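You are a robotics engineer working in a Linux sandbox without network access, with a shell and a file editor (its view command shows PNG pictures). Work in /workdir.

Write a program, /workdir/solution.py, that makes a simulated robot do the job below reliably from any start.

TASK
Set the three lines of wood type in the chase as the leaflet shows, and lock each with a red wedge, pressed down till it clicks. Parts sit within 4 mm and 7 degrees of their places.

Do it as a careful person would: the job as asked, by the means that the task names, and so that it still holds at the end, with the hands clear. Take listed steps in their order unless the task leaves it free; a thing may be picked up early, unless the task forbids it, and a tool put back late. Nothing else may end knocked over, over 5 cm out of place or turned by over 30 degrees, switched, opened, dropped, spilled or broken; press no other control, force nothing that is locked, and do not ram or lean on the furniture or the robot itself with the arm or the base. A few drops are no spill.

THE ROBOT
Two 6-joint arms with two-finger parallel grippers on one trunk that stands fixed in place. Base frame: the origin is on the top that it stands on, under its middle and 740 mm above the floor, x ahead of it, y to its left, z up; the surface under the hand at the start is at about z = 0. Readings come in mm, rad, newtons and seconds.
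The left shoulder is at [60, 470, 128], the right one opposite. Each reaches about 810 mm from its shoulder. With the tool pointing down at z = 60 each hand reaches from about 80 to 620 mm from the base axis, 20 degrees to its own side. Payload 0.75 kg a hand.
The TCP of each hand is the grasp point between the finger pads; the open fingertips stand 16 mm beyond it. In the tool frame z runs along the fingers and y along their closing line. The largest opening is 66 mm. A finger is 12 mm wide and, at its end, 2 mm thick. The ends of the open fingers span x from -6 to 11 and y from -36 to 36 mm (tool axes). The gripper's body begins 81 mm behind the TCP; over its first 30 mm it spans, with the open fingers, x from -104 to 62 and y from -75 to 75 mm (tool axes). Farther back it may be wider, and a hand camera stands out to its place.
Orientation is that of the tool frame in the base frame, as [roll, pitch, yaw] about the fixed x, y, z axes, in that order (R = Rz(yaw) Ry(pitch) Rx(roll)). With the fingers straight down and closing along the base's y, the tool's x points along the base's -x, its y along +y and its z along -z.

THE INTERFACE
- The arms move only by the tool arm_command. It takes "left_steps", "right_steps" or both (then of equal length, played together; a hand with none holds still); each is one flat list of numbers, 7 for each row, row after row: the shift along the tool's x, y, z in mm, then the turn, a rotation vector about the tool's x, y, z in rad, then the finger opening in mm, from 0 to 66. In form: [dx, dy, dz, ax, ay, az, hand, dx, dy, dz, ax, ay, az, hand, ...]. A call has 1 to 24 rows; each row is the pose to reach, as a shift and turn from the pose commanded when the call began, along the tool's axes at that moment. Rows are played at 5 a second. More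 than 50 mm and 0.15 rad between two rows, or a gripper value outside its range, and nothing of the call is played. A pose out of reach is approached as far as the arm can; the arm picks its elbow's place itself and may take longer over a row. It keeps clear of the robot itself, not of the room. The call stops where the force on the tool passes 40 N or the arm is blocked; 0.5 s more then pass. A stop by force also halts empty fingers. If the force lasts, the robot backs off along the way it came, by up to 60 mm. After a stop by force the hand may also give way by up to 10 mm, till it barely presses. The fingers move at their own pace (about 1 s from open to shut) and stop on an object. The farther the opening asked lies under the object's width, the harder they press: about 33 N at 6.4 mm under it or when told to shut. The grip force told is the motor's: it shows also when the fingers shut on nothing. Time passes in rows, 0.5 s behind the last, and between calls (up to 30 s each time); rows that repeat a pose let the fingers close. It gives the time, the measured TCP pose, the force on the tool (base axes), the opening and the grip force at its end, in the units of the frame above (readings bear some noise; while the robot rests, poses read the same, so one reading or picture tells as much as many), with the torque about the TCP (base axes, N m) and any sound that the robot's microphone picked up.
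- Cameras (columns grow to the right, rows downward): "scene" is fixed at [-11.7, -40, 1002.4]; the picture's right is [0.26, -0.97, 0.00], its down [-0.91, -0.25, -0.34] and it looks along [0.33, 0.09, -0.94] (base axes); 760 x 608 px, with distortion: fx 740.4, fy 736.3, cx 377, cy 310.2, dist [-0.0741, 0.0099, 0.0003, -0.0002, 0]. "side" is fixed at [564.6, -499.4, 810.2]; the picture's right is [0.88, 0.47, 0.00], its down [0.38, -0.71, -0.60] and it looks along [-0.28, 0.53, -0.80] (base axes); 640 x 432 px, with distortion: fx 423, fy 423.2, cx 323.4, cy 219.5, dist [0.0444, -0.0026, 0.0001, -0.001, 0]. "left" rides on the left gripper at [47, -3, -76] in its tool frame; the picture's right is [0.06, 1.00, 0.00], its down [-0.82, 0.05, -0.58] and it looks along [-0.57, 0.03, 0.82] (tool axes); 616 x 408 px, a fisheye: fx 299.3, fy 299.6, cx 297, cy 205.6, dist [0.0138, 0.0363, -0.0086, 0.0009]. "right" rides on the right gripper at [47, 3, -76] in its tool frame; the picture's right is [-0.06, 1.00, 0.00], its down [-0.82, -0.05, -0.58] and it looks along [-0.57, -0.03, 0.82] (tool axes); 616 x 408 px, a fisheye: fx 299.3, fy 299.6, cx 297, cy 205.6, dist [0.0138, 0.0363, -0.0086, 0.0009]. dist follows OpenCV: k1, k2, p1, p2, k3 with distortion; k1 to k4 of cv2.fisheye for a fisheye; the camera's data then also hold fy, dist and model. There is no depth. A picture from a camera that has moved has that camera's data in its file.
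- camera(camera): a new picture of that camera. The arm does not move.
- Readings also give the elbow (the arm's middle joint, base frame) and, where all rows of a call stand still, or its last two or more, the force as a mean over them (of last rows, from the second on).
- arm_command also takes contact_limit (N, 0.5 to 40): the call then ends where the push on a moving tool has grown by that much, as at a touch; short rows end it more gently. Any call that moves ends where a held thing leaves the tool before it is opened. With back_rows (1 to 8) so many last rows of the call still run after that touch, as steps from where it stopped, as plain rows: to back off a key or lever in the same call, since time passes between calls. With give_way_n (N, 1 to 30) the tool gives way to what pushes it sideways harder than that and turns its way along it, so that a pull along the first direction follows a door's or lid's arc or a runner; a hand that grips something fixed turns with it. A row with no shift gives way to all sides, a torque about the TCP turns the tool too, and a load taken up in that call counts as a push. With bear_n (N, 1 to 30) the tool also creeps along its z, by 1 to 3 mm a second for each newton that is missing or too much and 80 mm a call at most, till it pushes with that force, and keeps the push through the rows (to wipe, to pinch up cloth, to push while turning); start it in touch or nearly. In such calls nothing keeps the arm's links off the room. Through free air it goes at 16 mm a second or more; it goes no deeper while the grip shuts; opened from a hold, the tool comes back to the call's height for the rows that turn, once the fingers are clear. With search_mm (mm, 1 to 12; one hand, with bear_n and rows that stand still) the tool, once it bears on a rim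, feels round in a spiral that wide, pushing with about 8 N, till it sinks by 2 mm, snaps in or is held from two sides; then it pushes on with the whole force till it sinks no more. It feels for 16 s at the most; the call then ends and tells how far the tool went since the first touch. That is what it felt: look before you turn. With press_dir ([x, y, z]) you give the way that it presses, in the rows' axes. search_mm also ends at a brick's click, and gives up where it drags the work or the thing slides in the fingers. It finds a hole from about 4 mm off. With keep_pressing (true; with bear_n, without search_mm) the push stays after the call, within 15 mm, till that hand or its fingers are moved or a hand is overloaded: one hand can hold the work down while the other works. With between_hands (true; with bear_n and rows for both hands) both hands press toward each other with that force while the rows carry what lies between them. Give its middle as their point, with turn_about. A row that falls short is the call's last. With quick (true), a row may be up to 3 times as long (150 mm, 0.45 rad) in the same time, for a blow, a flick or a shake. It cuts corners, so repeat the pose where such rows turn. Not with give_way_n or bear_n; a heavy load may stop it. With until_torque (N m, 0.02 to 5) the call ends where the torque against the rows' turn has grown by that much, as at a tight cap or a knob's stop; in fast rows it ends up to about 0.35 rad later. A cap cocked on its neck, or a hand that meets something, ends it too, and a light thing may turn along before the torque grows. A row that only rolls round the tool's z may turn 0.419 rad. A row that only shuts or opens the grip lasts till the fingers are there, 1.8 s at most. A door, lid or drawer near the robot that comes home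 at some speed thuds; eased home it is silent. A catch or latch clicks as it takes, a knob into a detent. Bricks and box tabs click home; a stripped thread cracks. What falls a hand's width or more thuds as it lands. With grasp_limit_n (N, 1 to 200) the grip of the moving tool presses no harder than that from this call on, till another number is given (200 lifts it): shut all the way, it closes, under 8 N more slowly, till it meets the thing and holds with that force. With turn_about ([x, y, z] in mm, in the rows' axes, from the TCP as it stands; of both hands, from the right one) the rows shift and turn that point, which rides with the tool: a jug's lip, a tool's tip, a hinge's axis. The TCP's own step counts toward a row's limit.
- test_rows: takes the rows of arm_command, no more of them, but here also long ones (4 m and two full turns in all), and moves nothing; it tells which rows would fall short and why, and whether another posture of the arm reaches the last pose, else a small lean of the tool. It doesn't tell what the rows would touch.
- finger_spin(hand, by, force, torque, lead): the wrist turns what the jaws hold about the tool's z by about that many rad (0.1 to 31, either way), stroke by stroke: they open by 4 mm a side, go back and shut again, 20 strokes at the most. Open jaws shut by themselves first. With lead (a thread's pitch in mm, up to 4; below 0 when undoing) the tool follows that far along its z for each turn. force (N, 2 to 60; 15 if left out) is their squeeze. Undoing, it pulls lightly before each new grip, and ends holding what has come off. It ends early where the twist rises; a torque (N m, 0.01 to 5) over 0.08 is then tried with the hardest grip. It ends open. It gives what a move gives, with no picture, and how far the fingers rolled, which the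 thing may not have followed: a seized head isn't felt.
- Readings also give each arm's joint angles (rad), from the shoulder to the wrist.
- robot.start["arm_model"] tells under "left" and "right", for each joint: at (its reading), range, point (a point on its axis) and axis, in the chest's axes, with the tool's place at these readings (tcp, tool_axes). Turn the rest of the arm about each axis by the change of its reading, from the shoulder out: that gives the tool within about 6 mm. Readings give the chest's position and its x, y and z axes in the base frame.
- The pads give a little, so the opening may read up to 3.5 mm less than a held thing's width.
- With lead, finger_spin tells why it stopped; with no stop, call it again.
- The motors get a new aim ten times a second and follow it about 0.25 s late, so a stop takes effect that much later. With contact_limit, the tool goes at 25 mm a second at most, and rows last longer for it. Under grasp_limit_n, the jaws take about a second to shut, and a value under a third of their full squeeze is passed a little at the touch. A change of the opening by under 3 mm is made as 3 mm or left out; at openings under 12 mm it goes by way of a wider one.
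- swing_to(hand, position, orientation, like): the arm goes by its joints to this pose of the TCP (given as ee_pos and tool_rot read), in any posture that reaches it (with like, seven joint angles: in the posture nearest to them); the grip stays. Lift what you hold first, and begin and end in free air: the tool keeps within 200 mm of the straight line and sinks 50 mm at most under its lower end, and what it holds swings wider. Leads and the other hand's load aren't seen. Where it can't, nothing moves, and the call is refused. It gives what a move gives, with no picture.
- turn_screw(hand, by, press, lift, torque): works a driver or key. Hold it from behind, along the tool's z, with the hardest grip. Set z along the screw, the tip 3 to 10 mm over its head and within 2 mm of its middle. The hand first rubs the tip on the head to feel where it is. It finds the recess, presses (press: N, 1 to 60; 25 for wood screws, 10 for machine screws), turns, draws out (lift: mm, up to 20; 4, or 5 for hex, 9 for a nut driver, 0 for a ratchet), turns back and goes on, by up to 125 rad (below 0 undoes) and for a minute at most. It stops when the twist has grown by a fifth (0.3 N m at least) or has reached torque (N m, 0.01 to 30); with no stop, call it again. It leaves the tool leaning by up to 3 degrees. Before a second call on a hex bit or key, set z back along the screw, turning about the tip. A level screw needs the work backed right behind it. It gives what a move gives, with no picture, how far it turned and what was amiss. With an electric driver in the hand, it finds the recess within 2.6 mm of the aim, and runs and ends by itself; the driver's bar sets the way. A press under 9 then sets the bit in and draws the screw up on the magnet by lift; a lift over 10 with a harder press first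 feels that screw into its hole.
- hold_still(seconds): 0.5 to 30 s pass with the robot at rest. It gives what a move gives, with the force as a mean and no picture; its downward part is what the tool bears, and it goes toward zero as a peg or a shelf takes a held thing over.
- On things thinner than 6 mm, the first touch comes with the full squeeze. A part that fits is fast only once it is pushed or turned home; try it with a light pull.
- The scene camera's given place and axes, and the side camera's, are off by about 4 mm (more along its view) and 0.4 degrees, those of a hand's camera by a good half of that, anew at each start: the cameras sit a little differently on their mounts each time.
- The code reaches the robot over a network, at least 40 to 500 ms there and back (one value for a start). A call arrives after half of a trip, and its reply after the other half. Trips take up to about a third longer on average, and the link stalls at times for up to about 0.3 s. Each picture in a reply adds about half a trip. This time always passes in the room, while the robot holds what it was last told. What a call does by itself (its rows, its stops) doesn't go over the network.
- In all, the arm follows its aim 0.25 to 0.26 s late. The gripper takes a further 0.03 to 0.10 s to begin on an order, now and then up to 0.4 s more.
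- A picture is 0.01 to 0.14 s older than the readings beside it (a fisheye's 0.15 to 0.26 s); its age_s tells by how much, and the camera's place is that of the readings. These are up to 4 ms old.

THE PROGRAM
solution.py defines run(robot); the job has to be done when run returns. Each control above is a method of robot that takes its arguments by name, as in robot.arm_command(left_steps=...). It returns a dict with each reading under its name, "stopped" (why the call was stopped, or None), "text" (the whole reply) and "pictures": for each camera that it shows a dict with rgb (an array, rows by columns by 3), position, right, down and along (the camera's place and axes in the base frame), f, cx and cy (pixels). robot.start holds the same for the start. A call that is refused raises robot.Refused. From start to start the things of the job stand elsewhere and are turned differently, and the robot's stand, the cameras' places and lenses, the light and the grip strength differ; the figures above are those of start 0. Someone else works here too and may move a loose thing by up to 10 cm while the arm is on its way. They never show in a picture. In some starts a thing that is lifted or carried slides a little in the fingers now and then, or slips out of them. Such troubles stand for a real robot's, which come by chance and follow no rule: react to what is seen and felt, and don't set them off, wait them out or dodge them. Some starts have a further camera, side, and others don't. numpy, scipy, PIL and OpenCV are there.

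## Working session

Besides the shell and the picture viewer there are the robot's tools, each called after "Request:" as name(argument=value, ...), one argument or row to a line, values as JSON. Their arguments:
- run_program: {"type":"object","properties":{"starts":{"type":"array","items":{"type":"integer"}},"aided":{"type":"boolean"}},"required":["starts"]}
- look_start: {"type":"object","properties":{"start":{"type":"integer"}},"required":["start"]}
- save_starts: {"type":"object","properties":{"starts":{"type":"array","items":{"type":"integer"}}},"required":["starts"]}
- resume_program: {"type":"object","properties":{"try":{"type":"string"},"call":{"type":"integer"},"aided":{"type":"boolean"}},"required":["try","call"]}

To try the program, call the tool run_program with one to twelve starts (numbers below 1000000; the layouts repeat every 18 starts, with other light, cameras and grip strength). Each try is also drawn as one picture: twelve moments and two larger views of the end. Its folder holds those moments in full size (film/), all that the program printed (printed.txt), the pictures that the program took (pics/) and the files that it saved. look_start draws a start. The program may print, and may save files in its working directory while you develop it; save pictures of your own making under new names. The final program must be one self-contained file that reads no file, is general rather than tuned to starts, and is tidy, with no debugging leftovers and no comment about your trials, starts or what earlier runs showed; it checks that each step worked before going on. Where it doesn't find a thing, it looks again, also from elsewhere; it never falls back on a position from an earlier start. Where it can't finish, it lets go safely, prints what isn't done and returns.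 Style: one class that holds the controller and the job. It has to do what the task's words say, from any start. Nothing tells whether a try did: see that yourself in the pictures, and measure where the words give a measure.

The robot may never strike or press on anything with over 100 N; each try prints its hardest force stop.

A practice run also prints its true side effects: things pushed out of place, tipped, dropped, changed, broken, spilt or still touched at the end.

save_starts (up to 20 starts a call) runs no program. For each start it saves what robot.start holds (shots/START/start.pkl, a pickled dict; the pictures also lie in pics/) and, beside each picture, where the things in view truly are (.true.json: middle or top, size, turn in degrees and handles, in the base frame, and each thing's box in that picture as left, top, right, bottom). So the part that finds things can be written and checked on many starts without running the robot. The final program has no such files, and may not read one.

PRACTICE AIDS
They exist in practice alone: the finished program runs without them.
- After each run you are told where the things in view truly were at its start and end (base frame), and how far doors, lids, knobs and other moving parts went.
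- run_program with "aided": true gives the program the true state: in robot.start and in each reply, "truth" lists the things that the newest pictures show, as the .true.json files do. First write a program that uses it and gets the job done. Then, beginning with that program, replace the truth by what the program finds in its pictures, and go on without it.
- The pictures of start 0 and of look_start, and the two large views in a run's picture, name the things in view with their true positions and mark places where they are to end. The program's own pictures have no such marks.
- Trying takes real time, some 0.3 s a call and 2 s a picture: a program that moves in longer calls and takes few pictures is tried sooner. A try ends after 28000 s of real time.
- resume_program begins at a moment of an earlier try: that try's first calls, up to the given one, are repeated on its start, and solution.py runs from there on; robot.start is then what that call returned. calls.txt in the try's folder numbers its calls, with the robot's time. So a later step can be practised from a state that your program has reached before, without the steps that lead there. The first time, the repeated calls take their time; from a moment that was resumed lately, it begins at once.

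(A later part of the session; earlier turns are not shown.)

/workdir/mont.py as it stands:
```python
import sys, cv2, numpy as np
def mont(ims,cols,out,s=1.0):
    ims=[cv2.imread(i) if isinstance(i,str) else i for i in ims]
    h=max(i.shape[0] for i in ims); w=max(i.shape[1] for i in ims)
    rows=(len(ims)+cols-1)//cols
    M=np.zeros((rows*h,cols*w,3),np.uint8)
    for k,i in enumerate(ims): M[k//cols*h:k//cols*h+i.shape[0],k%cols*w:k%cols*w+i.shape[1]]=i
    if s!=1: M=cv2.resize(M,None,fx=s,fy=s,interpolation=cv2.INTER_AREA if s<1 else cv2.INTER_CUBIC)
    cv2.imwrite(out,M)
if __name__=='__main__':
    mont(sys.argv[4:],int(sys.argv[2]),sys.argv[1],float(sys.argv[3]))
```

```bash
cd /workdir; sed -n 780,1110p parts/b_class.py; cat parts/z_dev.py
```

```text
            self.look(arm)
        return arm.held.sighted

    def let_go(self, arm, parent, level, sigma):
        """Opens the fingers, rises, and looks at how the part has come to rest."""
        part = arm.held
        self.relax(arm)
        frame, arm.held = self.place(part), None
        self.restart(part, parent, resting(part.kind, frame, level), sigma)
        part.levelled, part.outlines = True, []
        self.set_fingers(arm, 38)
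        tool = self.place(arm.tool)
        self.move(arm, raised(tool, SKYLINE + 12 - self.lowest(arm, tool)))
        self.look(arm)

    def put_down(self, arm, goal):
        """Stands the held part on a free spot."""
        part, level = arm.held, underside(arm.held.kind, goal)
        self.attempt = arm, self.tool_for(arm, goal)
        self.travel(arm, self.tool_for(arm, raised(goal, SKYLINE + 8 - level)))
        self.loosen(part, self.IN_HAND)
        self.look(arm)
        self.find_in_hand(arm)
        if self.room_at(goal[:3, 3], part) < 30:
            raise RuntimeError("a spot is no longer free")
        self.lower(arm, self.tool_for(arm, raised(goal, 5)))
        self.move(arm, self.tool_for(arm, raised(goal, -2.5)), step=3, touching=True)
        self.let_go(arm, None, level, (2, 2, 0.3, 0.01, 0.01, 0.05))
        if not part.sighted:
            self.forget(part)
            raise RuntimeError(f"the {part.kind} did not stay where it was put")

    def free_end(self, slot):
        """Where along its channel the type set before a slot ends."""
        if slot.before is None:
            return HALF_LENGTH
        return self.between(self.chase, slot.before.part)[X, 3] - size_of(slot.before.kind)[X] / 2

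    def insert(self, arm, slot, goal):
        """Lowers the held part into its channel a little short of the slot, and slides it home."""
        part, wedge = arm.held, slot.kind == "wedge"
        turned = spin(Z, 0 if goal[:3, X] @ self.place(self.chase)[:3, X] > 0 else np.pi)

        def tool_at(back, height):
            return self.tool_for(arm, self.place(self.chase) @ shift(-back, 0, height) @ slot.frame @ turned)

        def short():
            if wedge:
                return slot.frame[X, 3] - (self.free_end(slot) - HALF_LENGTH) / 2
            return max(slot.frame[X, 3] + size_of(slot.kind)[X] / 2 - self.free_end(slot), 0) + 3.5

        self.attempt = arm, tool_at(0, 0)
        self.travel(arm, tool_at(short(), SKYLINE + 4))
        self.loosen(part, self.IN_HAND)
        if not self.look_at_chase(arm):
            self.follow_chase(arm)
            self.check_reach(arm, tool_at(0, 0), part)
            self.travel(arm, tool_at(short(), SKYLINE + 4))
            self.look_at_chase(arm)
        if not self.find_in_hand(arm):
            raise RuntimeError(f"the {part.kind} sits askew in the fingers")
        ready = SKYLINE - 4 if wedge else WALL - FLOOR + 3
        self.lower(arm, tool_at(short(), SKYLINE - 1), tool_at(short(), ready + 4))
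        self.loosen(part, 0.2 * self.IN_HAND)
        self.look(arm)
        self.move(arm, tool_at(short(), ready))
        self.correct(arm, tool_at(short(), ready), (1.8, 1.2, 3))
        self.clicked = False
        if wedge:
            self.move(arm, tool_at(short(), 3), step=3.5, touching=True)
            self.push_home(arm, tool_at(short(), 0))
        else:
            self.lower(arm, tool_at(short(), 2), step=3.5, touching=True)
            for push in (2, 4, 6):
                self.move(arm, tool_at(-push, 1), step=2, touching=True)
                if self.between(self.chase, part)[X, 3] > slot.frame[X, 3] - 1.2:
                    break
        slot.part = part
        self.loosen(self.chase, self.LOOSE)
        for other in self.slots:
            if other.line == slot.line and other.part and other is not slot:
                self.loosen(other.part, np.array([0.7, 0.2, 0, 0, 0, 0.01]))
        level = max(underside(part.kind, self.place(part)), FLOOR) if wedge and not self.clicked else FLOOR
        part.tracked = not (wedge and self.clicked)
        self.let_go(arm, self.chase, level, (2, 1, 1.5, 0.02, 0.02, 0.03))

    def push_home(self, arm, tool):
        """Pushes down from a pose, ever harder, till a wedge clicks."""
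        joints = self.solver(arm)
        for depth in range(0, 22, 2):
            if self.clicked or arm.force[Z] > 32:
                return
            self.drive(arm, [joints(raised(tool, -depth))], touching=True)

    def sits_well(self, slot):
        """Whether the last picture shows a slot's block in its place."""
        offset = inv(slot.frame) @ self.between(self.chase, slot.part)
        if slot.kind == "flower" and offset[X, X] < 0:
            offset = offset @ spin(Z, np.pi)
        return slot.part.sighted and (abs(twist_of(offset)) < (3.5, 2.5, 2.5, 0.1, 0.1, 0.1)).all()

    # ------------------------------------------------------------------------------------ the job

    def find_chase(self):
        """Looks for the chase with each fixed camera in turn."""
        for name, camera in list(self.fixed_cameras.items()) * 2:
            view = make_view(self.robot.camera(camera=name)["pictures"][name])
            plane = inv(self.place(camera)) @ shift(300, 0, 8)
            score, frame = search_chase(view, plane, 180, np.arange(90) * np.pi / 45)
            if score > 0.6:
                self.chase = self.add_body(raised(self.place(camera) @ frame, -8), (6, 6, 0, 0, 0, 0.05))
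                self.observe(view, camera)
                self.map_free_spots(view, camera)
                return
        raise RuntimeError("the chase was not found")

    def calibrate(self, arm):
        """Looks at the chase in several postures, which shows the errors of the arm's readings."""
        middle = self.place(self.chase)[:3, 3]
        ahead = np.arctan2(*(middle - arm.stand.base[:3, 3])[[Y, X]])
        good = 0
        for distance, turn in ((230, 0), (190, 0.9), (170, 2.2), (170, -0.9), (170, -2.2), (220, 1.5), (220, -1.5)):
            if good < 5 and self.view_from(arm, middle, distance, ahead + turn + np.array([-0.3, 0, 0.3]), 0.27):
                self.look(arm, sweep=64)
                good += self.chase.sighted
        if good < 2:
            raise RuntimeError(f"the {arm.name} camera does not find the chase")
        arm.calibrated = True

    def survey(self, arm, offset=0, yaws=np.array([0, -0.4, 0.4])):
        """Looks over the table on an arm's side."""
        rows = np.arange(190, 540, 80) + offset
        for x, y in [(x, 140) for x in rows] + [(x, 370) for x in rows[::-1]]:
            if self.view_from(arm, (x, (y + offset) * arm.side, SKYLINE), 230, yaws):
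                self.look(arm)

    def loose(self, kind):
        return [part for part in self.parts if part.kind == kind and part.parent is None]

    def nearest_arm(self, point):
        return min(self.arms, key=lambda arm: norm(point - arm.stand.base[:3, 3]))

    def search(self, kind):
        """Looks for a part where things were lost, and then all over the table."""
        while self.lost_at and not self.loose(kind):
            point = np.r_[self.lost_at.pop()[:2], SKYLINE]
            for x, y in ((0, 0), (70, 0), (-70, 0), (0, 80), (0, -80)):
                arm = self.nearest_arm(point + (x, y, 0))
                if not self.loose(kind) and self.view_from(arm, point + (x, y, 0), 220):
                    self.look(arm)
        for offset, arm in itertools.product((-40, 20), self.arms):
            if not self.loose(kind):
                self.survey(arm, offset, -arm.side * np.array([1.6, 1.2, 0.8]) if offset < 0 else np.array([0, -0.4, 0.4]))

    def inspect(self, wedge):
        """Looks at a wedge from its ends and sides till it is plain which way up it is."""
        wedge.outlines, wedge.tracked = [], False
        for turn in (0.5, 0, 1.5, 1, 0.25, 1.25):
            frame = self.place(wedge)
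            arm, yaw = self.nearest_arm(frame[:3, 3]), heading(frame) + turn * np.pi
            if not self.view_from(arm, frame[:3, 3], 165, yaw + np.array([0, -0.25, 0.25]), 0.55):
                continue
            self.look(arm)
            if not any(part is wedge for part in self.parts):
                break
            if wedge.outlines:
                fits = fit_wedge(wedge.outlines, frame[:3, 3], heading(frame))
                best = fits[0][1]
                rival = next((misfit for misfit, other in fits if other[:3, Z] @ best[:3, Z] < 0.5), np.inf)
                self.restart(wedge, None, resting("wedge", best, self.level_under("wedge", best)),
                             (3, 3, 1, 0.01, 0.01, 0.04))
                if len(wedge.outlines) > 1 and rival - fits[0][0] > 0.3 / len(wedge.outlines):
                    wedge.tracked = True
                    return
        self.forget(wedge)
        raise RuntimeError("a wedge could not be made out")

    def advance(self, slot):
        """Carries a part one step nearer to sitting in a slot."""
        self.empty_hands()
        for other in reversed(self.slots):
            if other.part and other.line == slot.line and other.frame[X, 3] < slot.frame[X, 3]:
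                return self.take_out(other)
        if slot.part is None and not self.loose(slot.kind):
            self.search(slot.kind)
        parts = [slot.part] if slot.part else self.loose(slot.kind)
        if not parts:
            raise RuntimeError(f"no {slot.kind} was found")
        if slot.kind == "wedge" and not slot.part:
            goal = (self.place(self.chase) @ slot.frame)[:3, 3]
            parts = [min(parts, key=lambda part: (not part.tracked, part.seen < 2, norm(self.place(part)[:3, 3] - goal)))]
            if not parts[0].tracked:
                self.inspect(parts[0])
        plans = [(self.plan(part, slot), part) for part in parts]
        plan, part = min(plans, key=lambda pair: pair[0].total if pair[0] else np.inf)
        if plan is None:
            raise RuntimeError(f"no arm can take the {slot.kind} to its place")
        self.pick(plan.arm, part, plan.grip)
        slot.part = None
        if plan.slot is None:
            self.put_down(plan.arm, plan.goal)
        else:
            self.insert(plan.arm, slot, plan.goal)
            if slot.kind == "wedge" and not self.clicked:
                self.press(plan.arm, part)
            slot.done = self.clicked if slot.kind == "wedge" else self.sits_well(slot)
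            if not slot.done:
                raise RuntimeError(f"the {slot.kind} did not come to sit in its place")

    def take_out(self, slot):
        """Stands a slot's part aside, to make room in its line."""
        part, solvers, obstacles = slot.part, [self.solver(arm) for arm in self.arms], self.obstacles(slot.part)
        carries = [self.best_carry(part.kind, self.place(part), goal, solvers, obstacles)
                   for goal in self.stands(part, EYE)]
        carry = min(filter(None, carries), key=lambda carry: carry.cost, default=None)
        if carry is None:
            raise RuntimeError(f"there is no room to stand the {part.kind} aside")
        self.pick(carry.arm, part, carry.grip)
        slot.part, slot.done = None, False
        self.put_down(carry.arm, carry.goal)

    def press(self, arm, wedge):
        """Presses a wedge down with the fingertips."""
        top = flat(*apply(self.place(wedge), (0, 0, WEDGE[Z] / 2)), heading(self.place(self.chase)))
        joints = self.solver(arm)
        goal = min((top @ spin(Y, lean) @ spin(Z, flip) @ spin(Y, np.pi) @ shift(-PAD, 0, -TIP)
                    for lean in (0, -0.15, 0.15, -0.3, 0.3, -0.5, 0.5) for flip in (0, np.pi)),
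                   key=lambda tool: self.effort(joints, tool, 15) + abs(joints(tool) - arm.links.q).max())
        self.set_fingers(arm, 14)
        self.move(arm, raised(goal, 5))
        self.correct(arm, raised(goal, 4), (1.5, 2, 2.5))
        self.push_home(arm, goal)
        self.move(arm, raised(goal, 15))
        self.set_fingers(arm, 42)
        self.loosen(wedge, (1, 0.3, 4, 0.02, 0.05, 0.02))
        self.look(arm)

    def persist(self, step, is_done, tries):
        """Repeats a step till it is done, and remembers the poses at which it failed."""
        trouble = None
        for _ in range(tries):
            try:
                self.attempt = None
                if not is_done():
                    step()
            except RuntimeError as error:
                trouble = error
                if self.attempt:
                    self.attempt[0].failed.append(self.attempt[1])
        if not is_done():
            raise trouble or RuntimeError("the steps lead nowhere")

    def fill(self, slot):
        """Works on a slot till its part sits in it."""
        self.persist(lambda: self.advance(slot), lambda: slot.done, 16)

    def audit(self, slots):
        """Looks over the chase. A slot whose block is not seen in its place counts as open again."""
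        unseen = [slot for slot in slots if slot.kind != "wedge"]
        for slot in unseen:
            self.loosen(slot.part, self.LOOSE)
        for turn in (0, 1, 0.5, 1.5, 0.25, 1.25):
            if unseen:
                point = np.mean([self.place(slot.part)[:3, 3] for slot in unseen], axis=0)
                yaws = heading(self.place(self.chase)) + np.pi * (turn + 0.5) + np.array([0, -0.4, 0.4])
                if any(self.view_from(arm, point, 185, yaws, 0.45) and self.look_at_chase(arm)
                       for arm in sorted(self.arms, key=lambda arm: arm.parked)):
                    unseen = [slot for slot in unseen if not self.sits_well(slot)]
        for slot in unseen:
            slot.done = False

    def complete(self, slots):
        for _ in range(3):
            for slot in slots:
                self.fill(slot)
            self.audit(slots)
            if all(slot.done for slot in slots):
                return
        raise RuntimeError("the parts do not stay in their places")

    def empty_hands(self):
        """Stands what a failed step has left in a hand on a free spot, the same way up as it was found."""
        for arm in self.arms:
            if arm.held:
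                joints, goals = self.solver(arm), self.stands(arm.held, arm.source)
                goals += [] if self.is_in_chase(arm.source[:3, 3]) and goals else [arm.source]
                costs = [self.effort(joints, tool, 38) + self.mistrust(arm, tool)
                         for tool in (self.tool_for(arm, goal) for goal in goals)]
                self.put_down(arm, goals[int(np.argmin(costs))])

    def prepare(self):
        for arm in self.arms:
            self.park(arm)
        self.find_chase()
        for arm in self.arms:
            self.take_picture(arm)
            self.calibrate(arm)
            self.survey(arm)
        self.map_board_spots()

    def withdraw(self):
        """Puts down what the hands still hold and takes them away from the work."""
        self.persist(self.empty_hands, lambda: not any(arm.held for arm in self.arms), 8)
        for arm in self.arms:
            self.persist(lambda: self.park(arm), lambda: arm.parked, 3)

    def set_type(self):
        self.prepare()
        self.complete([slot for slot in self.slots if slot.kind != "wedge"])
        self.complete(self.slots)

    def run(self):
        for stage in (self.set_type, self.withdraw):
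            try:
                stage()
            except (RuntimeError, self.robot.Refused) as error:
                print("Stopped:", error)
        for slot in self.slots:
            if not slot.done:
                print(f"Not done: the {slot.kind} of line {slot.line}.")


def run(robot):
    Typesetter(robot).run()


# ================================ development wrapper ================================
import pickle as _pk, time as _tm, traceback as _tb
np.set_printoptions(precision=1, suppress=True, linewidth=220)
DEV = Record(log=[], truth=None, t=0, n=0, job=None, stop_after=99, verbose=True, lines=[], echo=False)
class _Rec:
    def __init__(s, robot):
        s.r = robot; s.start = robot.start; s.Refused = robot.Refused; s.keep('start', {}, robot.start)
    def keep(s, name, k, r):
        c = dict(r); c['pictures'] = {n: {a: b for a, b in p.items() if a != 'rgb'} for n, p in (r.get('pictures') or {}).items()}
        DEV.log.append((name, k, c)); DEV.n = len(DEV.log) - 1
        if r.get('truth'): DEV.truth = r['truth']
        DEV.t = r.get('time', DEV.t)
        if name == 'arm_command':
            DEV.last = r
            extra = [l for l in r['text'].split('\n') if not l.startswith(('left_', 'right_', 'time', 'chest', 'left joints', 'right joints', 'stops so far', 'stopped in'))]
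            if r['stopped'] or extra: say('   !!', r['stopped'], extra)
    def __getattr__(s, name):
        def f(**k):
            r = getattr(s.r, name)(**k); s.keep(name, k, r); return r
        return f
def say(*a):
    DEV.lines.append(' '.join(['[%d %.0fs]' % (DEV.n, DEV.t)] + [str(x) for x in a]))
    if DEV.echo: print(DEV.lines[-1])
def _deg(t): return np.r_[t[:3], np.degrees(t[3:])]
def _wrap(name, before=None, after=None):
    f = getattr(Typesetter, name)
    def g(self, *a, **k):
        if before: before(self, *a, **k)
        try: r = f(self, *a, **k)
        except RuntimeError as e:
            if not getattr(e, 'told', 0): say('   XX', name, e); e.told = 1
            raise
        if after: after(self, r, *a, **k)
        return r
    setattr(Typesetter, name, g)
def _truth(job):
    if not DEV.truth: return
    ch = [t for t in DEV.truth if 'chase' in t['name']]
    if not ch: return
    G = flat(*ch[0]['centre'][:2], 0, np.radians(ch[0]['yaw'])) @ inv(job.place(job.chase)); out = []
    for p in job.parts:
        F = G @ job.place(p); ts = [t for t in DEV.truth if (' %s ' % p.kind.lower()) in ' ' + t['name'] and norm(F[:3, 3] - t['centre']) < 25]
        out.append('%s%s%s' % (p.kind, (np.r_[F[:3, 3] - ts[0]['centre'], (np.degrees(heading(F)) - ts[0]['yaw'] + 90) % 180 - 90]) if ts else '@' + str(F[:3, 3].round()), '%d%s' % (p.seen, 'L' * p.levelled)))
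    say('map', ' '.join(out))
def _after_move(self, r, arm, *goals, **k):
    if DEV.verbose: say('    move', 'T' * k.get('touching', 0), 'err', -self.tip_error(arm, goals[-1]), 'F', np.array(DEV.last[arm.name + '_ft_force']), 'w', arm.width)
def _before_look(self, arm, *a, **k):
    DEV.pre = (self.place(arm.tool), self.between(arm.tool, self.chase), self.between(arm.tool, arm.held) if arm.held else None)
def _after_look(self, view, arm, *a, **k):
    if not DEV.verbose: return
    d = _deg(twist_of(DEV.pre[1] @ self.between(self.chase, arm.tool)))
    say('    look', arm.name[0], 'chase' * self.chase.sighted, ''.join(p.kind[0] for p in self.parts if p.sighted), 'miss:' + ''.join(p.kind[0] for p in self.parts if getattr(p, 'expected', 0) and not p.sighted), 'dtool', d,
        ('hand', _deg(twist_of(inv(DEV.pre[2]) @ self.between(arm.tool, arm.held)))) if arm.held else '')
def _after_insert(self, r, arm, slot, goal):
    o = inv(slot.frame) @ self.between(self.chase, slot.part)
    if o[0, 0] < 0: o = o @ spin(Z, np.pi)
    say('  placed', slot.kind, _deg(twist_of(o)), slot.part.sighted, 'chase', self.place(self.chase)[:2, 3], round(np.degrees(heading(self.place(self.chase))), 1))
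def _before_fill(self, slot):
    if sum(s.done for s in self.slots) >= DEV.stop_after: raise RuntimeError('dev stop')
    if not slot.done: say('FILL', slot.line, slot.kind)
def _lean(F): return round(np.degrees(np.arccos(min(1, -F[2, 2]))))
_wrap('move', after=_after_move); _wrap('look', _before_look, _after_look); _wrap('insert', after=_after_insert)
_wrap('fill', _before_fill); _wrap('advance'); _wrap('survey', after=lambda s, r, *a, **k: _truth(s))
_wrap('swing', after=lambda s, r, arm, goal, *a: DEV.verbose and say('    travel', arm.name[0], goal[:3, 3].round(), 'err', -s.tip_error(arm, goal)))
_wrap('pick', lambda s, arm, part, grip: say('  pick', arm.name, part.kind, s.place(part)[:3, 3].round(), 'up %.1f' % s.place(part)[2, 2], 'lean', _lean(s.place(part) @ grip)),
      lambda s, r, arm, part, grip: say('  held w', arm.width, _deg(twist_of(inv(grip) @ s.between(part, arm.tool)))))
_wrap('put_down', lambda s, arm, goal: say('  put_down', goal[:3, 3].round(), 'up %.1f' % goal[2, 2], 'lean', _lean(s.tool_for(arm, goal))))
_wrap('audit', lambda s, slots: say('AUDIT'), lambda s, r, slots: say('audited', [x.kind for x in slots if not x.done], ' '.join('%s%s' % (x.kind, s.between(s.chase, x.part)[:3, 3] - x.frame[:3, 3]) for x in slots if x.part)))
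_wrap('push_home', after=lambda s, r, arm, tool: say('  pushed', s.clicked, 'F', arm.force, 'err', -s.tip_error(arm, tool)))
_wrap('follow_chase', lambda s, arm: say('  follow_chase')); _wrap('lower')
_wrap('search', lambda s, kind: say('  search', kind))
_wrap('forget', lambda s, p: p.seen > 1 and say('   forget', p.kind, s.place(p)[:3, 3].round()))
_wrap('inspect', after=lambda s, r, w: say('  inspected', s.place(w)[:3, 3], 'z', s.place(w)[:3, 2], len(w.outlines)))
_wrap('calibrate', after=lambda s, r, arm: say('calibrated', arm.name, 'fingers', arm.finger_looks, 'mount', s.state[arm.camera.index][:3], 'off', s.state[arm.links.index][:6] * 1e3))
def old_patch(job):
    if hasattr(job.chase, 'kind'): del job.chase.kind
    for a in job.arms: a.trust = .25; a.force = np.zeros(3)
    job.clicked = False
    import base64, zlib
    job.spots += list(SPOTS)
def run(robot):
    t0 = _tm.process_time()
    try:
        if 'RESUME' in globals():
            import base64, zlib
            DEV.job = Typesetter.__new__(Typesetter); vars(DEV.job).update(_pk.loads(zlib.decompress(base64.b64decode(RESUME)))); DEV.job.robot = _Rec(robot); DEV.job.prepare = lambda: None
            if 'patch' in globals(): patch(DEV.job)
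        else: DEV.job = Typesetter(_Rec(robot))
        DEV.job.run()
    except Exception:
        print(_tb.format_exc())
    if DEV.job and DEV.job.chase: _truth(DEV.job)
    say('END done', sum(s.done for s in DEV.job.slots), 'cpu %.0f' % (_tm.process_time() - t0))
    print(DEV.lines[-1], 'troubles', sum(' XX ' in l for l in DEV.lines))
    if type(robot).__name__ not in ('Fake', 'F'): _pk.dump(DEV.log, open('log.pkl', 'wb')); open('dev.txt', 'w').write('\n'.join(DEV.lines) + '\n')
```

```bash
cd /workdir; cat tr.sh show.sh res.sh mk.sh; ./tr.sh 015_start122 200 30; ./tr.sh 015_start124 200 30; ./tr.sh 015_start131 200 30; cat runs/015_start122/printed.txt | head -30
```

```text
#!/bin/sh
# tr.sh PREFIX: troubles of the runs
for d in /workdir/runs/$1*; do echo "== ${d##*/}"; grep -E "XX|!!|search|follow" $d/dev.txt | grep -v "heard: snap'\]$" | cut -c1-${2:-150} | head -${3:-20}; done
#!/bin/sh
awk -v a=$2 -v b=$3 '{n=substr($1,2)+0} n>=a&&n<=b' /workdir/runs/$1*/dev.txt | cut -c1-${4:-190}
#!/bin/sh
# res.sh RUN N [extra line]: solution.py that continues from checkpoint tmp/ck/RUN_N.pkl
cd /workdir; ./mk.sh "$3"; python3 -c "
import base64,zlib
print('RESUME=%r'%base64.b64encode(zlib.compress(open('tmp/ck/$1_$2.pkl','rb').read())))" >> solution.py; ls -la solution.py
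#!/bin/sh
# usage: mk.sh [extra python line]
cd /workdir; cat parts/a_head.py parts/b_class.py > src.py; cat src.py parts/z_dev.py > solution.py; echo "$1" >> solution.py; python3 -m py_compile solution.py
== 015_start122
[109 247s]    XX pick the A is not where it was
[116 265s]   follow_chase
[132 292s]    XX pick the R is not where it was
[290 584s]    XX lower the right hand met something on its way down
[359 721s]    XX pick the T is not where it was
[362 730s]    XX pick the T is not where it was
[498 1016s]    XX inspect a wedge could not be made out
[498 1016s]   search wedge
[655 1414s]    XX advance no wedge was found
[655 1414s]   search wedge
[701 1531s]    XX inspect a wedge could not be made out
[701 1531s]   search wedge
[748 1653s]    XX inspect a wedge could not be made out
[748 1653s]   search wedge
[795 1768s]    XX inspect a wedge could not be made out
[795 1768s]   search wedge
[881 1989s]    XX advance no wedge was found
[881 1989s]   search wedge
[967 2213s]    XX advance no wedge was found
[967 2213s]   search wedge
[1052 2418s]    XX advance no wedge was found
[1052 2418s]   search wedge
[1137 2633s]    XX advance no wedge was found
[1137 2633s]   search wedge
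[1183 2746s]    XX inspect a wedge could not be made out
[1183 2746s]   search wedge
[1269 2970s]    XX advance no wedge was found
[1269 2970s]   search wedge
[1354 3192s]    XX advance no wedge was found
[1354 3192s]   search wedge
== 015_start124
[206 417s]   search L
[237 499s]    !! stopped in row 10 (right hand): the arm was blocked (upper arm on something outside); the commanded pose is now the measured one ['the right upper arm leant on something, up to 61 N',
[237 499s]    XX swing the right arm was held up: stopped in row 10 (right hand): the arm was blocked (upper arm on something outside); the commanded pose is now the measured one
[237 499s]   search L
[238 500s]    !! None ['the right upper arm leant on something, up to 23 N', 'hardest press of base, trunk or arm so far: 56 N']
[239 504s]    !! None ['hardest press of base, trunk or arm so far: 56 N']
[241 508s]    !! None ['hardest press of base, trunk or arm so far: 56 N']
[243 512s]    !! None ['hardest press of base, trunk or arm so far: 56 N']
[245 517s]    !! None ['hardest press of base, trunk or arm so far: 56 N']
[247 521s]    !! None ['hardest press of base, trunk or arm so far: 56 N']
[249 526s]    !! None ['hardest press of base, trunk or arm so far: 56 N']
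[251 530s]    !! None ['hardest press of base, trunk or arm so far: 56 N']
[253 535s]    !! None ['hardest press of base, trunk or arm so far: 56 N']
[255 539s]    !! None ['hardest press of base, trunk or arm so far: 56 N']
[257 542s]    !! stopped in row 10 (right hand): the arm was blocked (upper arm on something outside); the commanded pose is now the measured one ['the right upper arm leant on something, up to 59 N',
[257 542s]    XX swing the right arm was held up: stopped in row 10 (right hand): the arm was blocked (upper arm on something outside); the commanded pose is now the measured one
[257 542s]   search L
[258 543s]    !! None ['the right upper arm leant on something, up to 13 N', 'hardest press of base, trunk or arm so far: 56 N']
[259 546s]    !! None ['hardest press of base, trunk or arm so far: 56 N']
[261 550s]    !! None ['hardest press of base, trunk or arm so far: 56 N']
[263 554s]    !! None ['hardest press of base, trunk or arm so far: 56 N']
[265 558s]    !! None ['hardest press of base, trunk or arm so far: 56 N']
[267 563s]    !! None ['hardest press of base, trunk or arm so far: 56 N']
[269 567s]    !! None ['hardest press of base, trunk or arm so far: 56 N']
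[271 571s]    !! None ['hardest press of base, trunk or arm so far: 56 N']
[273 576s]    !! None ['hardest press of base, trunk or arm so far: 56 N']
[275 580s]    !! None ['hardest press of base, trunk or arm so far: 56 N']
[277 583s]    !! stopped in row 10 (right hand): the arm was blocked (upper arm on something outside); the commanded pose is now the measured one ['the right upper arm leant on something, up to 64 N',
[277 583s]    XX swing the right arm was held up: stopped in row 10 (right hand): the arm was blocked (upper arm on something outside); the commanded pose is now the measured one
[277 583s]   search L
== 015_start131
[162 394s]    XX pick the leaf is not where it was
[167 407s]    XX pick the leaf is not where it was
[167 407s]   search leaf
[224 530s]    XX advance the G did not come to sit in its place
[229 552s]    XX pick the G is not where it was
[229 552s]   search G
[394 1024s]    XX advance no G was found
[394 1024s]   search G
[479 1257s]    XX advance no G was found
[479 1257s]   search G
[564 1491s]    XX advance no G was found
[564 1491s]   search G
[649 1721s]    XX advance no G was found
[649 1721s]   search G
[734 1953s]    XX advance no G was found
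[734 1953s]   search G
[819 2186s]    XX advance no G was found
[819 2186s]   search G
[904 2412s]    XX advance no G was found
[904 2412s]   search G
[989 2642s]    XX advance no G was found
[989 2642s]   search G
[1074 2869s]    XX advance no G was found
[1074 2869s]   search G
[1159 3101s]    XX advance no G was found
[1159 3101s]   search G
[1244 3327s]    XX advance no G was found
[1244 3327s]   search G
[1328 3558s]    XX advance no G was found
[1328 3558s]   search G
Stopped: no wedge was found
Not done: the wedge of line 3.
[1697 4066s] END done 18 cpu 840 troubles 21
```

```bash
cd /workdir; ./show.sh 015_start131 200 232 230; echo; ./show.sh 015_start131 150 170 230;  ls runs/015_start131 runs/015_start131/film; cat runs/015_start131/printed.txt
```

```text
[200 483s]     move T err [ 3.3 -0.3  1.4] F [ 7.2  9.3 -1.5] w 28.9
[201 485s]     move T err [ 5.2 -0.3  1.7] F [ 6.5  5.9 -2.9] w 28.9
[204 489s]     move  err [0.  0.6 0.4] F [-1.2 -1.  -3.9] w 37.9
[205 489s]     look r chase Tfw miss: dtool [ 0.1 -0.3 -0.2 -0.1  0.2  0.1] 
[205 489s]   placed flower [-0.1 -0.5 -0.1  0.   0.8 -0.2] True chase [367.4 -58.9] 175.3
[205 489s] FILL 2 G
[205 489s]   pick left G [393. 181.  17.] up 1.0 lean 20
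[206 495s]     travel r [ 200. -430.  250.] err [ 0.2 -0.1  0.2]
[207 500s]     travel l [395. 174.  58.] err [ 0.2 -0.2 -1. ]
[208 500s]    forget E [473. 254.  12.]
[208 500s]     look l  LGFE miss:w dtool [-0.8  2.1 -0.4 -0.3  0.  -0.1] 
[209 503s]     move  err [-0.7  0.2  1.1] F [ 7.2 -8.6 -0.7] w 42.0
[210 503s]     look l  LGwFEw miss: dtool [ 0.1 -0.  -0.2 -0.1  0.   0. ] 
[211 506s]     move  err [-0.7 -1.1 -1.6] F [ 2.2 -1.4  1.5] w 42.0
[212 508s]   held w 28.9 [-0.3  0.   3.4  0.   0.2 -0. ]
[214 517s]     travel l [344. -57.  63.] err [ 0.4 -1.5 -2.7]
[215 517s]     look l chase G miss:RPl dtool [-1.7  0.1  1.5 -0.1  0.4 -0.2] ('hand', array([-0.6,  0.1, -0.1, -0.2, -0.7,  1.4]))
[216 520s]     move  err [-0.1 -0.9 -2.5] F [ 1.2 -3.   2.9] w 28.9
[217 520s]     look l chase G miss:Rf dtool [-0.7  0.3 -1.  -0.1  0.3 -0.1] ('hand', array([ 0.1,  0. , -0.1,  0. , -0.4,  0.4]))
[218 523s]     move  err [-0.8  0.4 -2.4] F [-4.8  9.7 -1.1] w 28.9
[219 524s]     move T err [-1.  -0.3  3.1] F [  5.2 -13.8  -0.4] w 28.9
[220 526s]     move T err [-0.3 -0.6  0.4] F [  6.3 -14.5   0.1] w 28.9
[223 530s]     move  err [0.5 0.7 1. ] F [-0.4  0.6 -4.4] w 37.9
[224 530s]    forget P [ 361. -244.   17.]
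[224 530s]     look l chase GP miss:Rf dtool [-0.7 -0.5  0.6 -0.4  0.5  0.4] 
[224 530s]   placed G [-0.9 -9.1 -5.3 18.2  3.1  2.4] True chase [367.8 -59.1] 175.7
[224 530s]    XX advance the G did not come to sit in its place
[224 530s]   pick right G [349. -49.  11.] up 0.9 lean 18
[226 542s]     travel l [200. 430. 250.] err [-0.6  1.   0.8]
[228 552s]     travel r [346. -42.  68.] err [ 0.3 -0.3 -2.8]
[229 552s]     look r chase RfA miss:Gw dtool [ 0.4 -0.1 -0.1 -0.2  0.1 -0.5] 
[229 552s]    forget G [349. -49.  11.]
[229 552s]    XX pick the G is not where it was
[229 552s]   search G
[230 556s]     travel r [346. -47. 170.] err [-0.4  0.   0.2]
[231 556s]     look r chase RTfAETLwwP miss: dtool [-0.3  0.9  0.2  0.1 -0.2 -0.1] 
[232 562s]     travel r [381. -47. 165.] err [1.  0.1 0. ]

[150 367s]     travel l [239. -34.  61.] err [-0.  -0.2 -3.1]
[151 367s]     look l chase lw miss:TE dtool [ 5.6 -4.3  1.5  0.5  0.1  0.3] ('hand', array([-0.5,  0.1,  2.7, -0.4, -2.1,  0.2]))
[152 370s]     move  err [-0.3 -1.  -2.4] F [ 1.9 -1.8  3.3] w 28.9
[153 372s]     move T err [-0.3 -0.7 -2.5] F [ 0.9 -1.3  1.9] w 28.9
[156 376s]     move  err [-0.3  1.4  3.4] F [-0.7  2.1 -3.3] w 37.9
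[157 376s]     look l chase Elw miss:wT dtool [ 1.6  0.1  0.6 -0.3  0.1 -0.1] 
[157 376s]   pick right leaf [244. -33.  12.] up 1.0 lean 1
[159 387s]     travel l [200. 430. 250.] err [ 2.1  0.6 -0.8]
[161 394s]     travel r [247. -34.  59.] err [ 0.6 -0.2 -1.9]
[162 394s]     look r chase  miss:El dtool [ 2.  -1.6  0.1 -0.1  0.1 -0.5] 
[162 394s]    forget leaf [244. -33.  12.]
[162 394s]    XX pick the leaf is not where it was
[162 394s]   pick right leaf [249. -48.  15.] up 1.0 lean 0
[164 405s]     travel r [246. -48.  58.] err [ 0.9  1.9 -1. ]
[165 405s]    forget wedge [ 297. -177.   11.]
[165 405s]     look r  l miss:w dtool [-0.4 -0.  -0.  -0.  -0.  -0. ] 
[166 407s]     move  err [-0.6  1.3 -2.8] F [-4.1 -7.5 -0.7] w 42.0
[167 407s]    forget wedge [ 296. -162.   -3.]
[167 407s]     look r  Tl miss: dtool [-0.2  0.4 -0.1 -0.1  0.   0. ] 
[167 407s]    forget leaf [253. -49.  14.]
[167 407s]    XX pick the leaf is not where it was
[167 407s]   search leaf
[168 412s]     travel r [249. -47. 170.] err [0.3 0.1 1. ]
[169 412s]     look r  TETLwl miss: dtool [-0.4  1.  -1.9  0.3  0.1  0.1] 
[169 412s]   pick right leaf [252. -48.  18.] up 1.0 lean 20
runs/015_start131:
calls.txt
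dev.txt
film
film.png
log.pkl
pics
printed.txt
solution.py

runs/015_start131/film:
00_0s.png
01_78s.png
02_171s.png
03_347s.png
04_681s.png
05_942s.png
06_1434s.png
07_1963s.png
08_2551s.png
09_2983s.png
10_3485s.png
11_4024s.png
Stopped: no G was found
Not done: the G of line 2.
Not done: the L of line 2.
Not done: the U of line 2.
Not done: the E of line 2.
Not done: the C of line 3.
Not done: the R of line 3.
Not done: the E of line 3.
Not done: the A of line 3.
Not done: the T of line 3.
Not done: the E of line 3.
Not done: the wedge of line 1.
Not done: the wedge of line 2.
Not done: the wedge of line 3.
[1497 4024s] END done 6 cpu 889 troubles 18
```

```bash
cd /workdir; cat pics.py ov.py; python3 pics.py 015_start131 205 215 217 224 229 231; (python3 ck.py 015_start131 > tmp/ck131.log 2>&1 &) ; cat ck.py
```

```text
import sys,glob
from replay import picfiles
from mont import mont
d=glob.glob(f'/workdir/runs/{sys.argv[1]}*')[0]; F=picfiles(d); a=sys.argv[2:]
ids=[i for i in F if int(a[0].split('-')[0])<=i<=int(a[0].split('-')[1])] if '-' in a[0] else [int(x) for x in a]
import cv2
ims=[]
for i in ids:
    im=cv2.imread(F[i]); im=im[:300] if 'scene' not in F[i] else im; cv2.putText(im,str(i),(5,20),0,.7,(0,255,255),2); ims.append(im)
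mont(ims,min(3,len(ims)),'/workdir/tmp/a.png'); print(ids)
"""python3 ov.py RUN [c] ids|a-b : montage of overlays (c: crop to the middle)"""
import sys,glob,cv2
from mont import mont
run=sys.argv[1]; a=sys.argv[2:]; crop=a[0]=='c'; a=a[crop:]
have=sorted(int(f.split('_')[-1][:-4]) for f in glob.glob(f'tmp/ov/{run}_*.jpg'))
ids=[i for i in have if int(a[0].split('-')[0])<=i<=int(a[0].split('-')[1])] if '-' in a[0] else [int(x) for x in a]
ims=[]
for i in ids:
    im=cv2.imread(f'tmp/ov/{run}_{i}.jpg'); im=im[130:490,390:830].copy() if crop else cv2.resize(im[:640],None,fx=.7,fy=.7,interpolation=cv2.INTER_AREA); cv2.putText(im,str(i),(5,20),0,.7,(0,255,255),2); ims.append(im)
mont(ims,min(4 if crop else 2,len(ims)),'tmp/a.png'); print(ids)
[205, 215, 217, 224, 229, 231]
"""python3 ck.py RUN : replays with the run's own code, saving the job's state before each advance (tmp/ck/RUN_n.pkl) and overlays of all looks (tmp/ov/RUN_n.jpg)"""
import sys,os,pickle,copy,cv2,numpy as np
from replay import play
from t6 import draw
os.makedirs('tmp/ck',exist_ok=True); os.makedirs('tmp/ov',exist_ok=True)
def dump(job):
    keep=[(p,p.outlines) for p in job.parts]
    for p,_ in keep: p.outlines=[]
    s=pickle.dumps({k:v for k,v in vars(job).items() if k not in ('robot','prepare')})
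    for p,o in keep: p.outlines=o
    return s
def main(run):
    def prep(m):
        f=m.Typesetter.advance
        def g(self,slot):
            open(f'tmp/ck/{run}_{m.DEV.n}.pkl','wb').write(dump(self)); return f(self,slot)
        m.Typesetter.advance=g
        h=m.Typesetter.look
        def look(self,arm,*a,**k):
            v=h(self,arm,*a,**k)
            LOOKS.append(dict(n=m.DEV.n,arm=arm.name,width=arm.width,tool=self.between(arm.camera,arm.tool),eye=self.place(arm.camera),chase=self.between(arm.camera,self.chase),chase_seen=self.chase.sighted,
                parts=[dict(kind=p.kind,F=self.between(arm.camera,p),sighted=p.sighted,expected=p.expected,held=p is arm.held,inchase=p.parent is self.chase,tracked=p.tracked) for p in self.parts]))
            im=draw(m,self,arm,self.robot.r.get(m.DEV.n)['pictures'][arm.name]); cv2.imwrite(f'tmp/ov/{run}_{m.DEV.n}.jpg',im); return v
        m.Typesetter.look=look
    LOOKS=[]; play(run,None,True,True,prep); os.makedirs('tmp/looks',exist_ok=True); pickle.dump(LOOKS,open(f'tmp/looks/{run}.pkl','wb'))
if __name__=='__main__': main(sys.argv[1])
```

View /workdir/tmp/a.png

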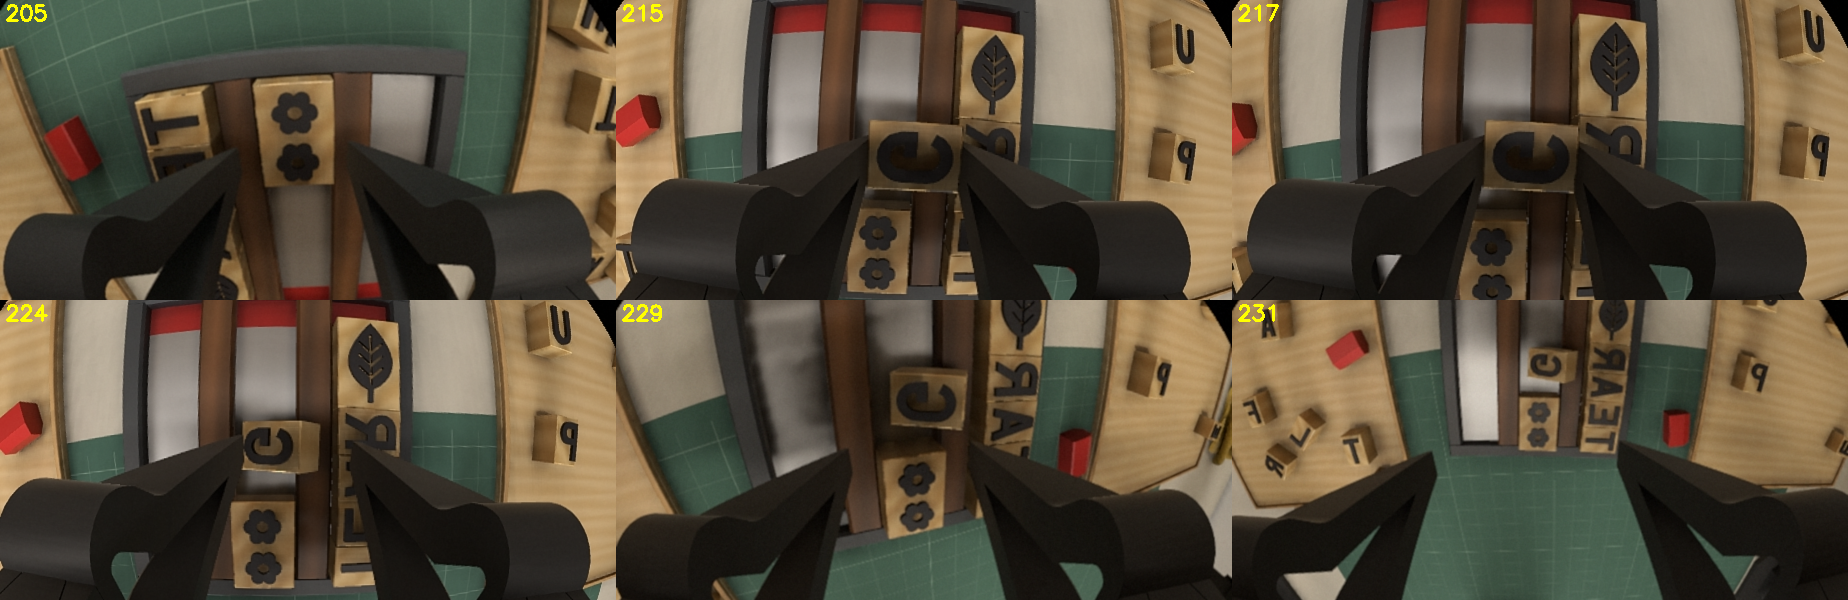

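```bash
cd /workdir; ./show.sh 015_start124 200 238 230 | cut -c1-230; grep -n "map" runs/015_start124/dev.txt | head -3 | cut -c1-1200; echo; ./show.sh 015_start122 485 500 230;  grep "map" runs/015_start122/dev.txt | head -2 | cut -c1-1200
```

```text
[200 410s]     move  err [ 0.6  0.9 -2.6] F [-4.2  8.2 -0.7] w 28.8
[201 412s]     move T err [-0.8  0.4 -0.7] F [ 0.1 -2.5  8. ] w 28.8
[202 413s]     move T err [-2.5  0.6  0.4] F [-5.  12.8  3. ] w 28.8
[205 417s]     move  err [ 0.3  0.1 -0.2] F [ 0.2  0.3 -2.7] w 37.8
[206 417s]     look l chase RfG miss: dtool [-0.1 -0.2 -0.  -0.1  0.1  0. ] 
[206 417s]   placed G [-0.7  0.6  0.5  0.3  0.1  1.6] True chase [269.   32.7] -78.5
[206 417s] FILL 2 L
[206 417s]   search L
[208 423s]     travel l [200. 430. 250.] err [ 0.3  1.8 -0.1]
[209 426s]     travel r [ 313. -364.  170.] err [-0.9 -0.3  0.8]
[210 426s]     look r  ACw miss: dtool [ 0.1  0.3  0.1 -0.   0.  -0.1] 
[211 436s]     travel r [ 383. -364.  170.] err [ 0.2 -1.1  0.1]
[212 436s]     look r  PE miss: dtool [-0.  -0.1 -0.2 -0.   0.  -0. ] 
[213 441s]     travel r [ 245. -362.  170.] err [-0.   0.7 -1.4]
[214 441s]     look r  ACw miss: dtool [-0.3  0.1  0.2  0.  -0.   0. ] 
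[215 446s]     travel r [ 315. -282.  170.] err [-0.4  0.5  0.4]
[216 446s]     look r chase AEUCw miss: dtool [-0.3  0.1  0.1  0.1  0.1  0. ] 
[217 451s]     travel r [ 315. -442.  170.] err [-0.4 -0.9 -0.8]
[218 451s]     look r   miss: dtool [ 0.  0.  0.  0.  0. -0.] 
[219 461s]     travel r [179. -75. 175.] err [ 1.2 -0.  -3.3]
[220 461s]     look r chase RCfTEG miss:A dtool [-0.2  1.2 -0.1 -0.   0.2  0.1] 
[221 465s]     travel r [ 233. -102.  180.] err [ 1.1 -0.9 -1.9]
[222 465s]     look r chase RECfTEAG miss: dtool [ 0.2 -0.4 -0.3 -0.1  0.2 -0.1] 
[223 470s]     travel r [ 313. -102.  180.] err [ 0.7  0.1 -1.4]
[224 470s]     look r chase PEfTE miss: dtool [ 0.   0.2 -0.   0.  -0.1  0.1] 
[225 474s]     travel r [ 393. -102.  180.] err [ 0.  -0.3  2.3]
[226 474s]     look r chase RPUfTEAG miss: dtool [ 0.6  0.1 -0.2 -0.1 -0.1 -0.1] 
[227 478s]     travel r [ 447. -128.  176.] err [ 0.3 -0.3 -5.5]
[228 478s]     look r  RTEA miss: dtool [ 0.1  0.2 -0.2  0.  -0.  -0. ] 
[229 483s]     travel r [ 473. -332.  180.] err [-0.3 -1.3 -0.1]
[230 483s]     look r  EC miss: dtool [ 0.1  0.3 -0.1 -0.   0.  -0. ] 
[231 487s]     travel r [ 394. -330.  180.] err [-0.2  0.3 -1.4]
[232 487s]     look r  AEw miss: dtool [-0.   0.2 -0.  -0.  -0.  -0. ] 
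[233 491s]     travel r [ 314. -330.  180.] err [0.4 0.3 0.6]
[234 491s]     look r  AECw miss: dtool [-0.2 -0.  -0.1 -0.  -0.   0. ] 
[235 495s]     travel r [ 234. -330.  180.] err [ 0.6 -0.1 -0.2]
[236 495s]     look r  ACw miss: dtool [ 0.1 -0.   0.2 -0.   0.1  0. ] 
[237 499s]    !! stopped in row 10 (right hand): the arm was blocked (upper arm on something outside); the commanded pose is now the measured one ['the right upper arm leant on something, up to 61 N', 'hardest press of base, trunk
[237 499s]    XX swing the right arm was held up: stopped in row 10 (right hand): the arm was blocked (upper arm on something outside); the commanded pose is now the measured one
[237 499s]   search L
[238 500s]    !! None ['the right upper arm leant on something, up to 23 N', 'hardest press of base, trunk or arm so far: 56 N']

[485 995s]     move  err [-0.3  1.8 -2. ] F [-1.9 -1.2 -1.2] w 28.9
[486 995s]     look r chase UfGwL miss:w dtool [ 0.1  0.1  0.1  0.   0.  -0.1] ('hand', array([ 0.1,  0. ,  0.2, -0. , -0.2, -0.1]))
[487 996s]     move  err [-0.2  0.8 -0.4] F [2.8 4.  1.5] w 28.9
[488 999s]     move T err [-1.   0.2 -0.1] F [0.  0.  2.3] w 28.9
[490 1001s]    !! None ['heard: snap']
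[490 1001s]   pushed True F [-1.9, -1.6, 14.7] err [-1.5  0.4  1.3]
[493 1005s]     move  err [-0.6  0.3 -0.4] F [-0.9 -1.  -4.6] w 38.0
[494 1005s]     look r chase UfECGL miss:ww dtool [ 0.8 -0.2  0.1  0.1 -0.   0.2] 
[494 1005s]   placed wedge [-2.   0.4  0.1  0.2  0.4 -0.1] False chase [342.4 -54.2] 70.8
[494 1005s] FILL 3 wedge
[495 1010s]     travel r [ 200. -430.  250.] err [ 0.9 -1.  -0.6]
[497 1016s]     travel l [537. 218.  79.] err [-0.1  0.2 -1. ]
[498 1016s]     look l   miss: dtool [ 0. -0.  0.  0.  0. -0.] 
[498 1016s]    XX inspect a wedge could not be made out
[498 1016s]   search wedge
[500 1024s]     travel l [200. 430. 250.] err [-0.3  1.2 -1.1]
```

```bash
cd /workdir; grep -E " map |calibrated|forget|XX" runs/015_start124/dev.txt | head -12 | cut -c1-1000; echo;  grep -E " map |calibrated|forget|XX|inspected" runs/015_start122/dev.txt | head -40 | cut -c1-900; ls runs/015_start124/pics | head -3
```

```text
[17 38s] calibrated right fingers 4 mount [-1.2  1.4 -1.6] off [ -3.6   1.6   5.8 -26.  -12.8 -22.2]
[35 82s]    forget wedge [ 310. -360.   -9.]
[51 119s] calibrated left fingers 4 mount [-2.5  1.6 -0.2] off [ 17.9   0.8  -0.  -53.2 -26.9  14.6]
[237 499s]    XX swing the right arm was held up: stopped in row 10 (right hand): the arm was blocked (upper arm on something outside); the commanded pose is now the measured one
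[257 542s]    XX swing the right arm was held up: stopped in row 10 (right hand): the arm was blocked (upper arm on something outside); the commanded pose is now the measured one
[277 583s]    XX swing the right arm was held up: stopped in row 10 (right hand): the arm was blocked (upper arm on something outside); the commanded pose is now the measured one
[297 624s]    XX swing the right arm was held up: stopped in row 10 (right hand): the arm was blocked (upper arm on something outside); the commanded pose is now the measured one
[317 666s]    XX swing the right arm was held up: stopped in row 10 (right hand): the arm was blocked (upper arm on something outside); the commanded pose is now the measured one
[337 708s]    XX swing the right arm was held up: stopped in row 10 (right hand): the arm was blocked (upper arm on something outside); the commanded pose is now the measured one
[357 750s]    XX swing the right arm was held up: stopped in row 10 (right hand): the arm was blocked (upper arm on something outside); the commanded pose is now the measured one
[377 792s]    XX swing the right arm was held up: stopped in row 10 (right hand): the arm was blocked (upper arm on something outside); the commanded pose is now the measured one
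[397 833s]    XX swing the right arm was held up: stopped in row 10 (right hand): the arm was blocked (upper arm on something outside); the commanded pose is now the measured one

[15 37s] calibrated right fingers 4 mount [-1.9  0.2 -0.3] off [  19.7   34.2  -61.4  -25.    48.5 -133.3]
[51 124s] calibrated left fingers 4 mount [-0.7 -2.  -0.4] off [ -5.9  -9.7   3.8  33.  -55.4  34.1]
[109 247s]    forget A [ 405. -286.   17.]
[109 247s]    XX pick the A is not where it was
[132 292s]    forget R [ 267. -219.   17.]
[132 292s]    forget R [ 267. -219.   17.]
[132 292s]    XX pick the R is not where it was
[228 475s]    forget P [ 371. -233.   18.]
[230 478s]    forget E [ 448. -358.   17.]
[284 569s]    forget wedge [ 328. -284.   11.]
[290 584s]    XX lower the right hand met something on its way down
[359 721s]    forget T [ 310. -348.   17.]
[359 721s]    XX pick the T is not where it was
[362 730s]    XX pick the T is not where it was
[414 839s]   inspected [ 322.2 -284.5   14. ] z [1.  0.3 0. ] 2
[456 929s]   inspected [377.8 172.1  14. ] z [0.7 0.8 0. ] 2
[498 1016s]    XX inspect a wedge could not be made out
[655 1414s]    XX advance no wedge was found
[701 1531s]    XX inspect a wedge could not be made out
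[748 1653s]    XX inspect a wedge could not be made out
[795 1768s]    XX inspect a wedge could not be made out
[881 1989s]    XX advance no wedge was found
[967 2213s]    XX advance no wedge was found
[1052 2418s]    XX advance no wedge was found
[1137 2633s]    XX advance no wedge was found
[1183 2746s]    XX inspect a wedge could not be made out
[1269 2970s]    XX advance no wedge was found
[1354 3192s]    XX advance no wedge was found
[1439 3406s]    XX advance no wedge was found
[1525 3615s]    XX advance no wedge was found
[1611 3842s]    XX advance no wedge was found
[1696 4061s]    XX advance no wedge was found
000_left.json
000_left.png
000_right.json
```

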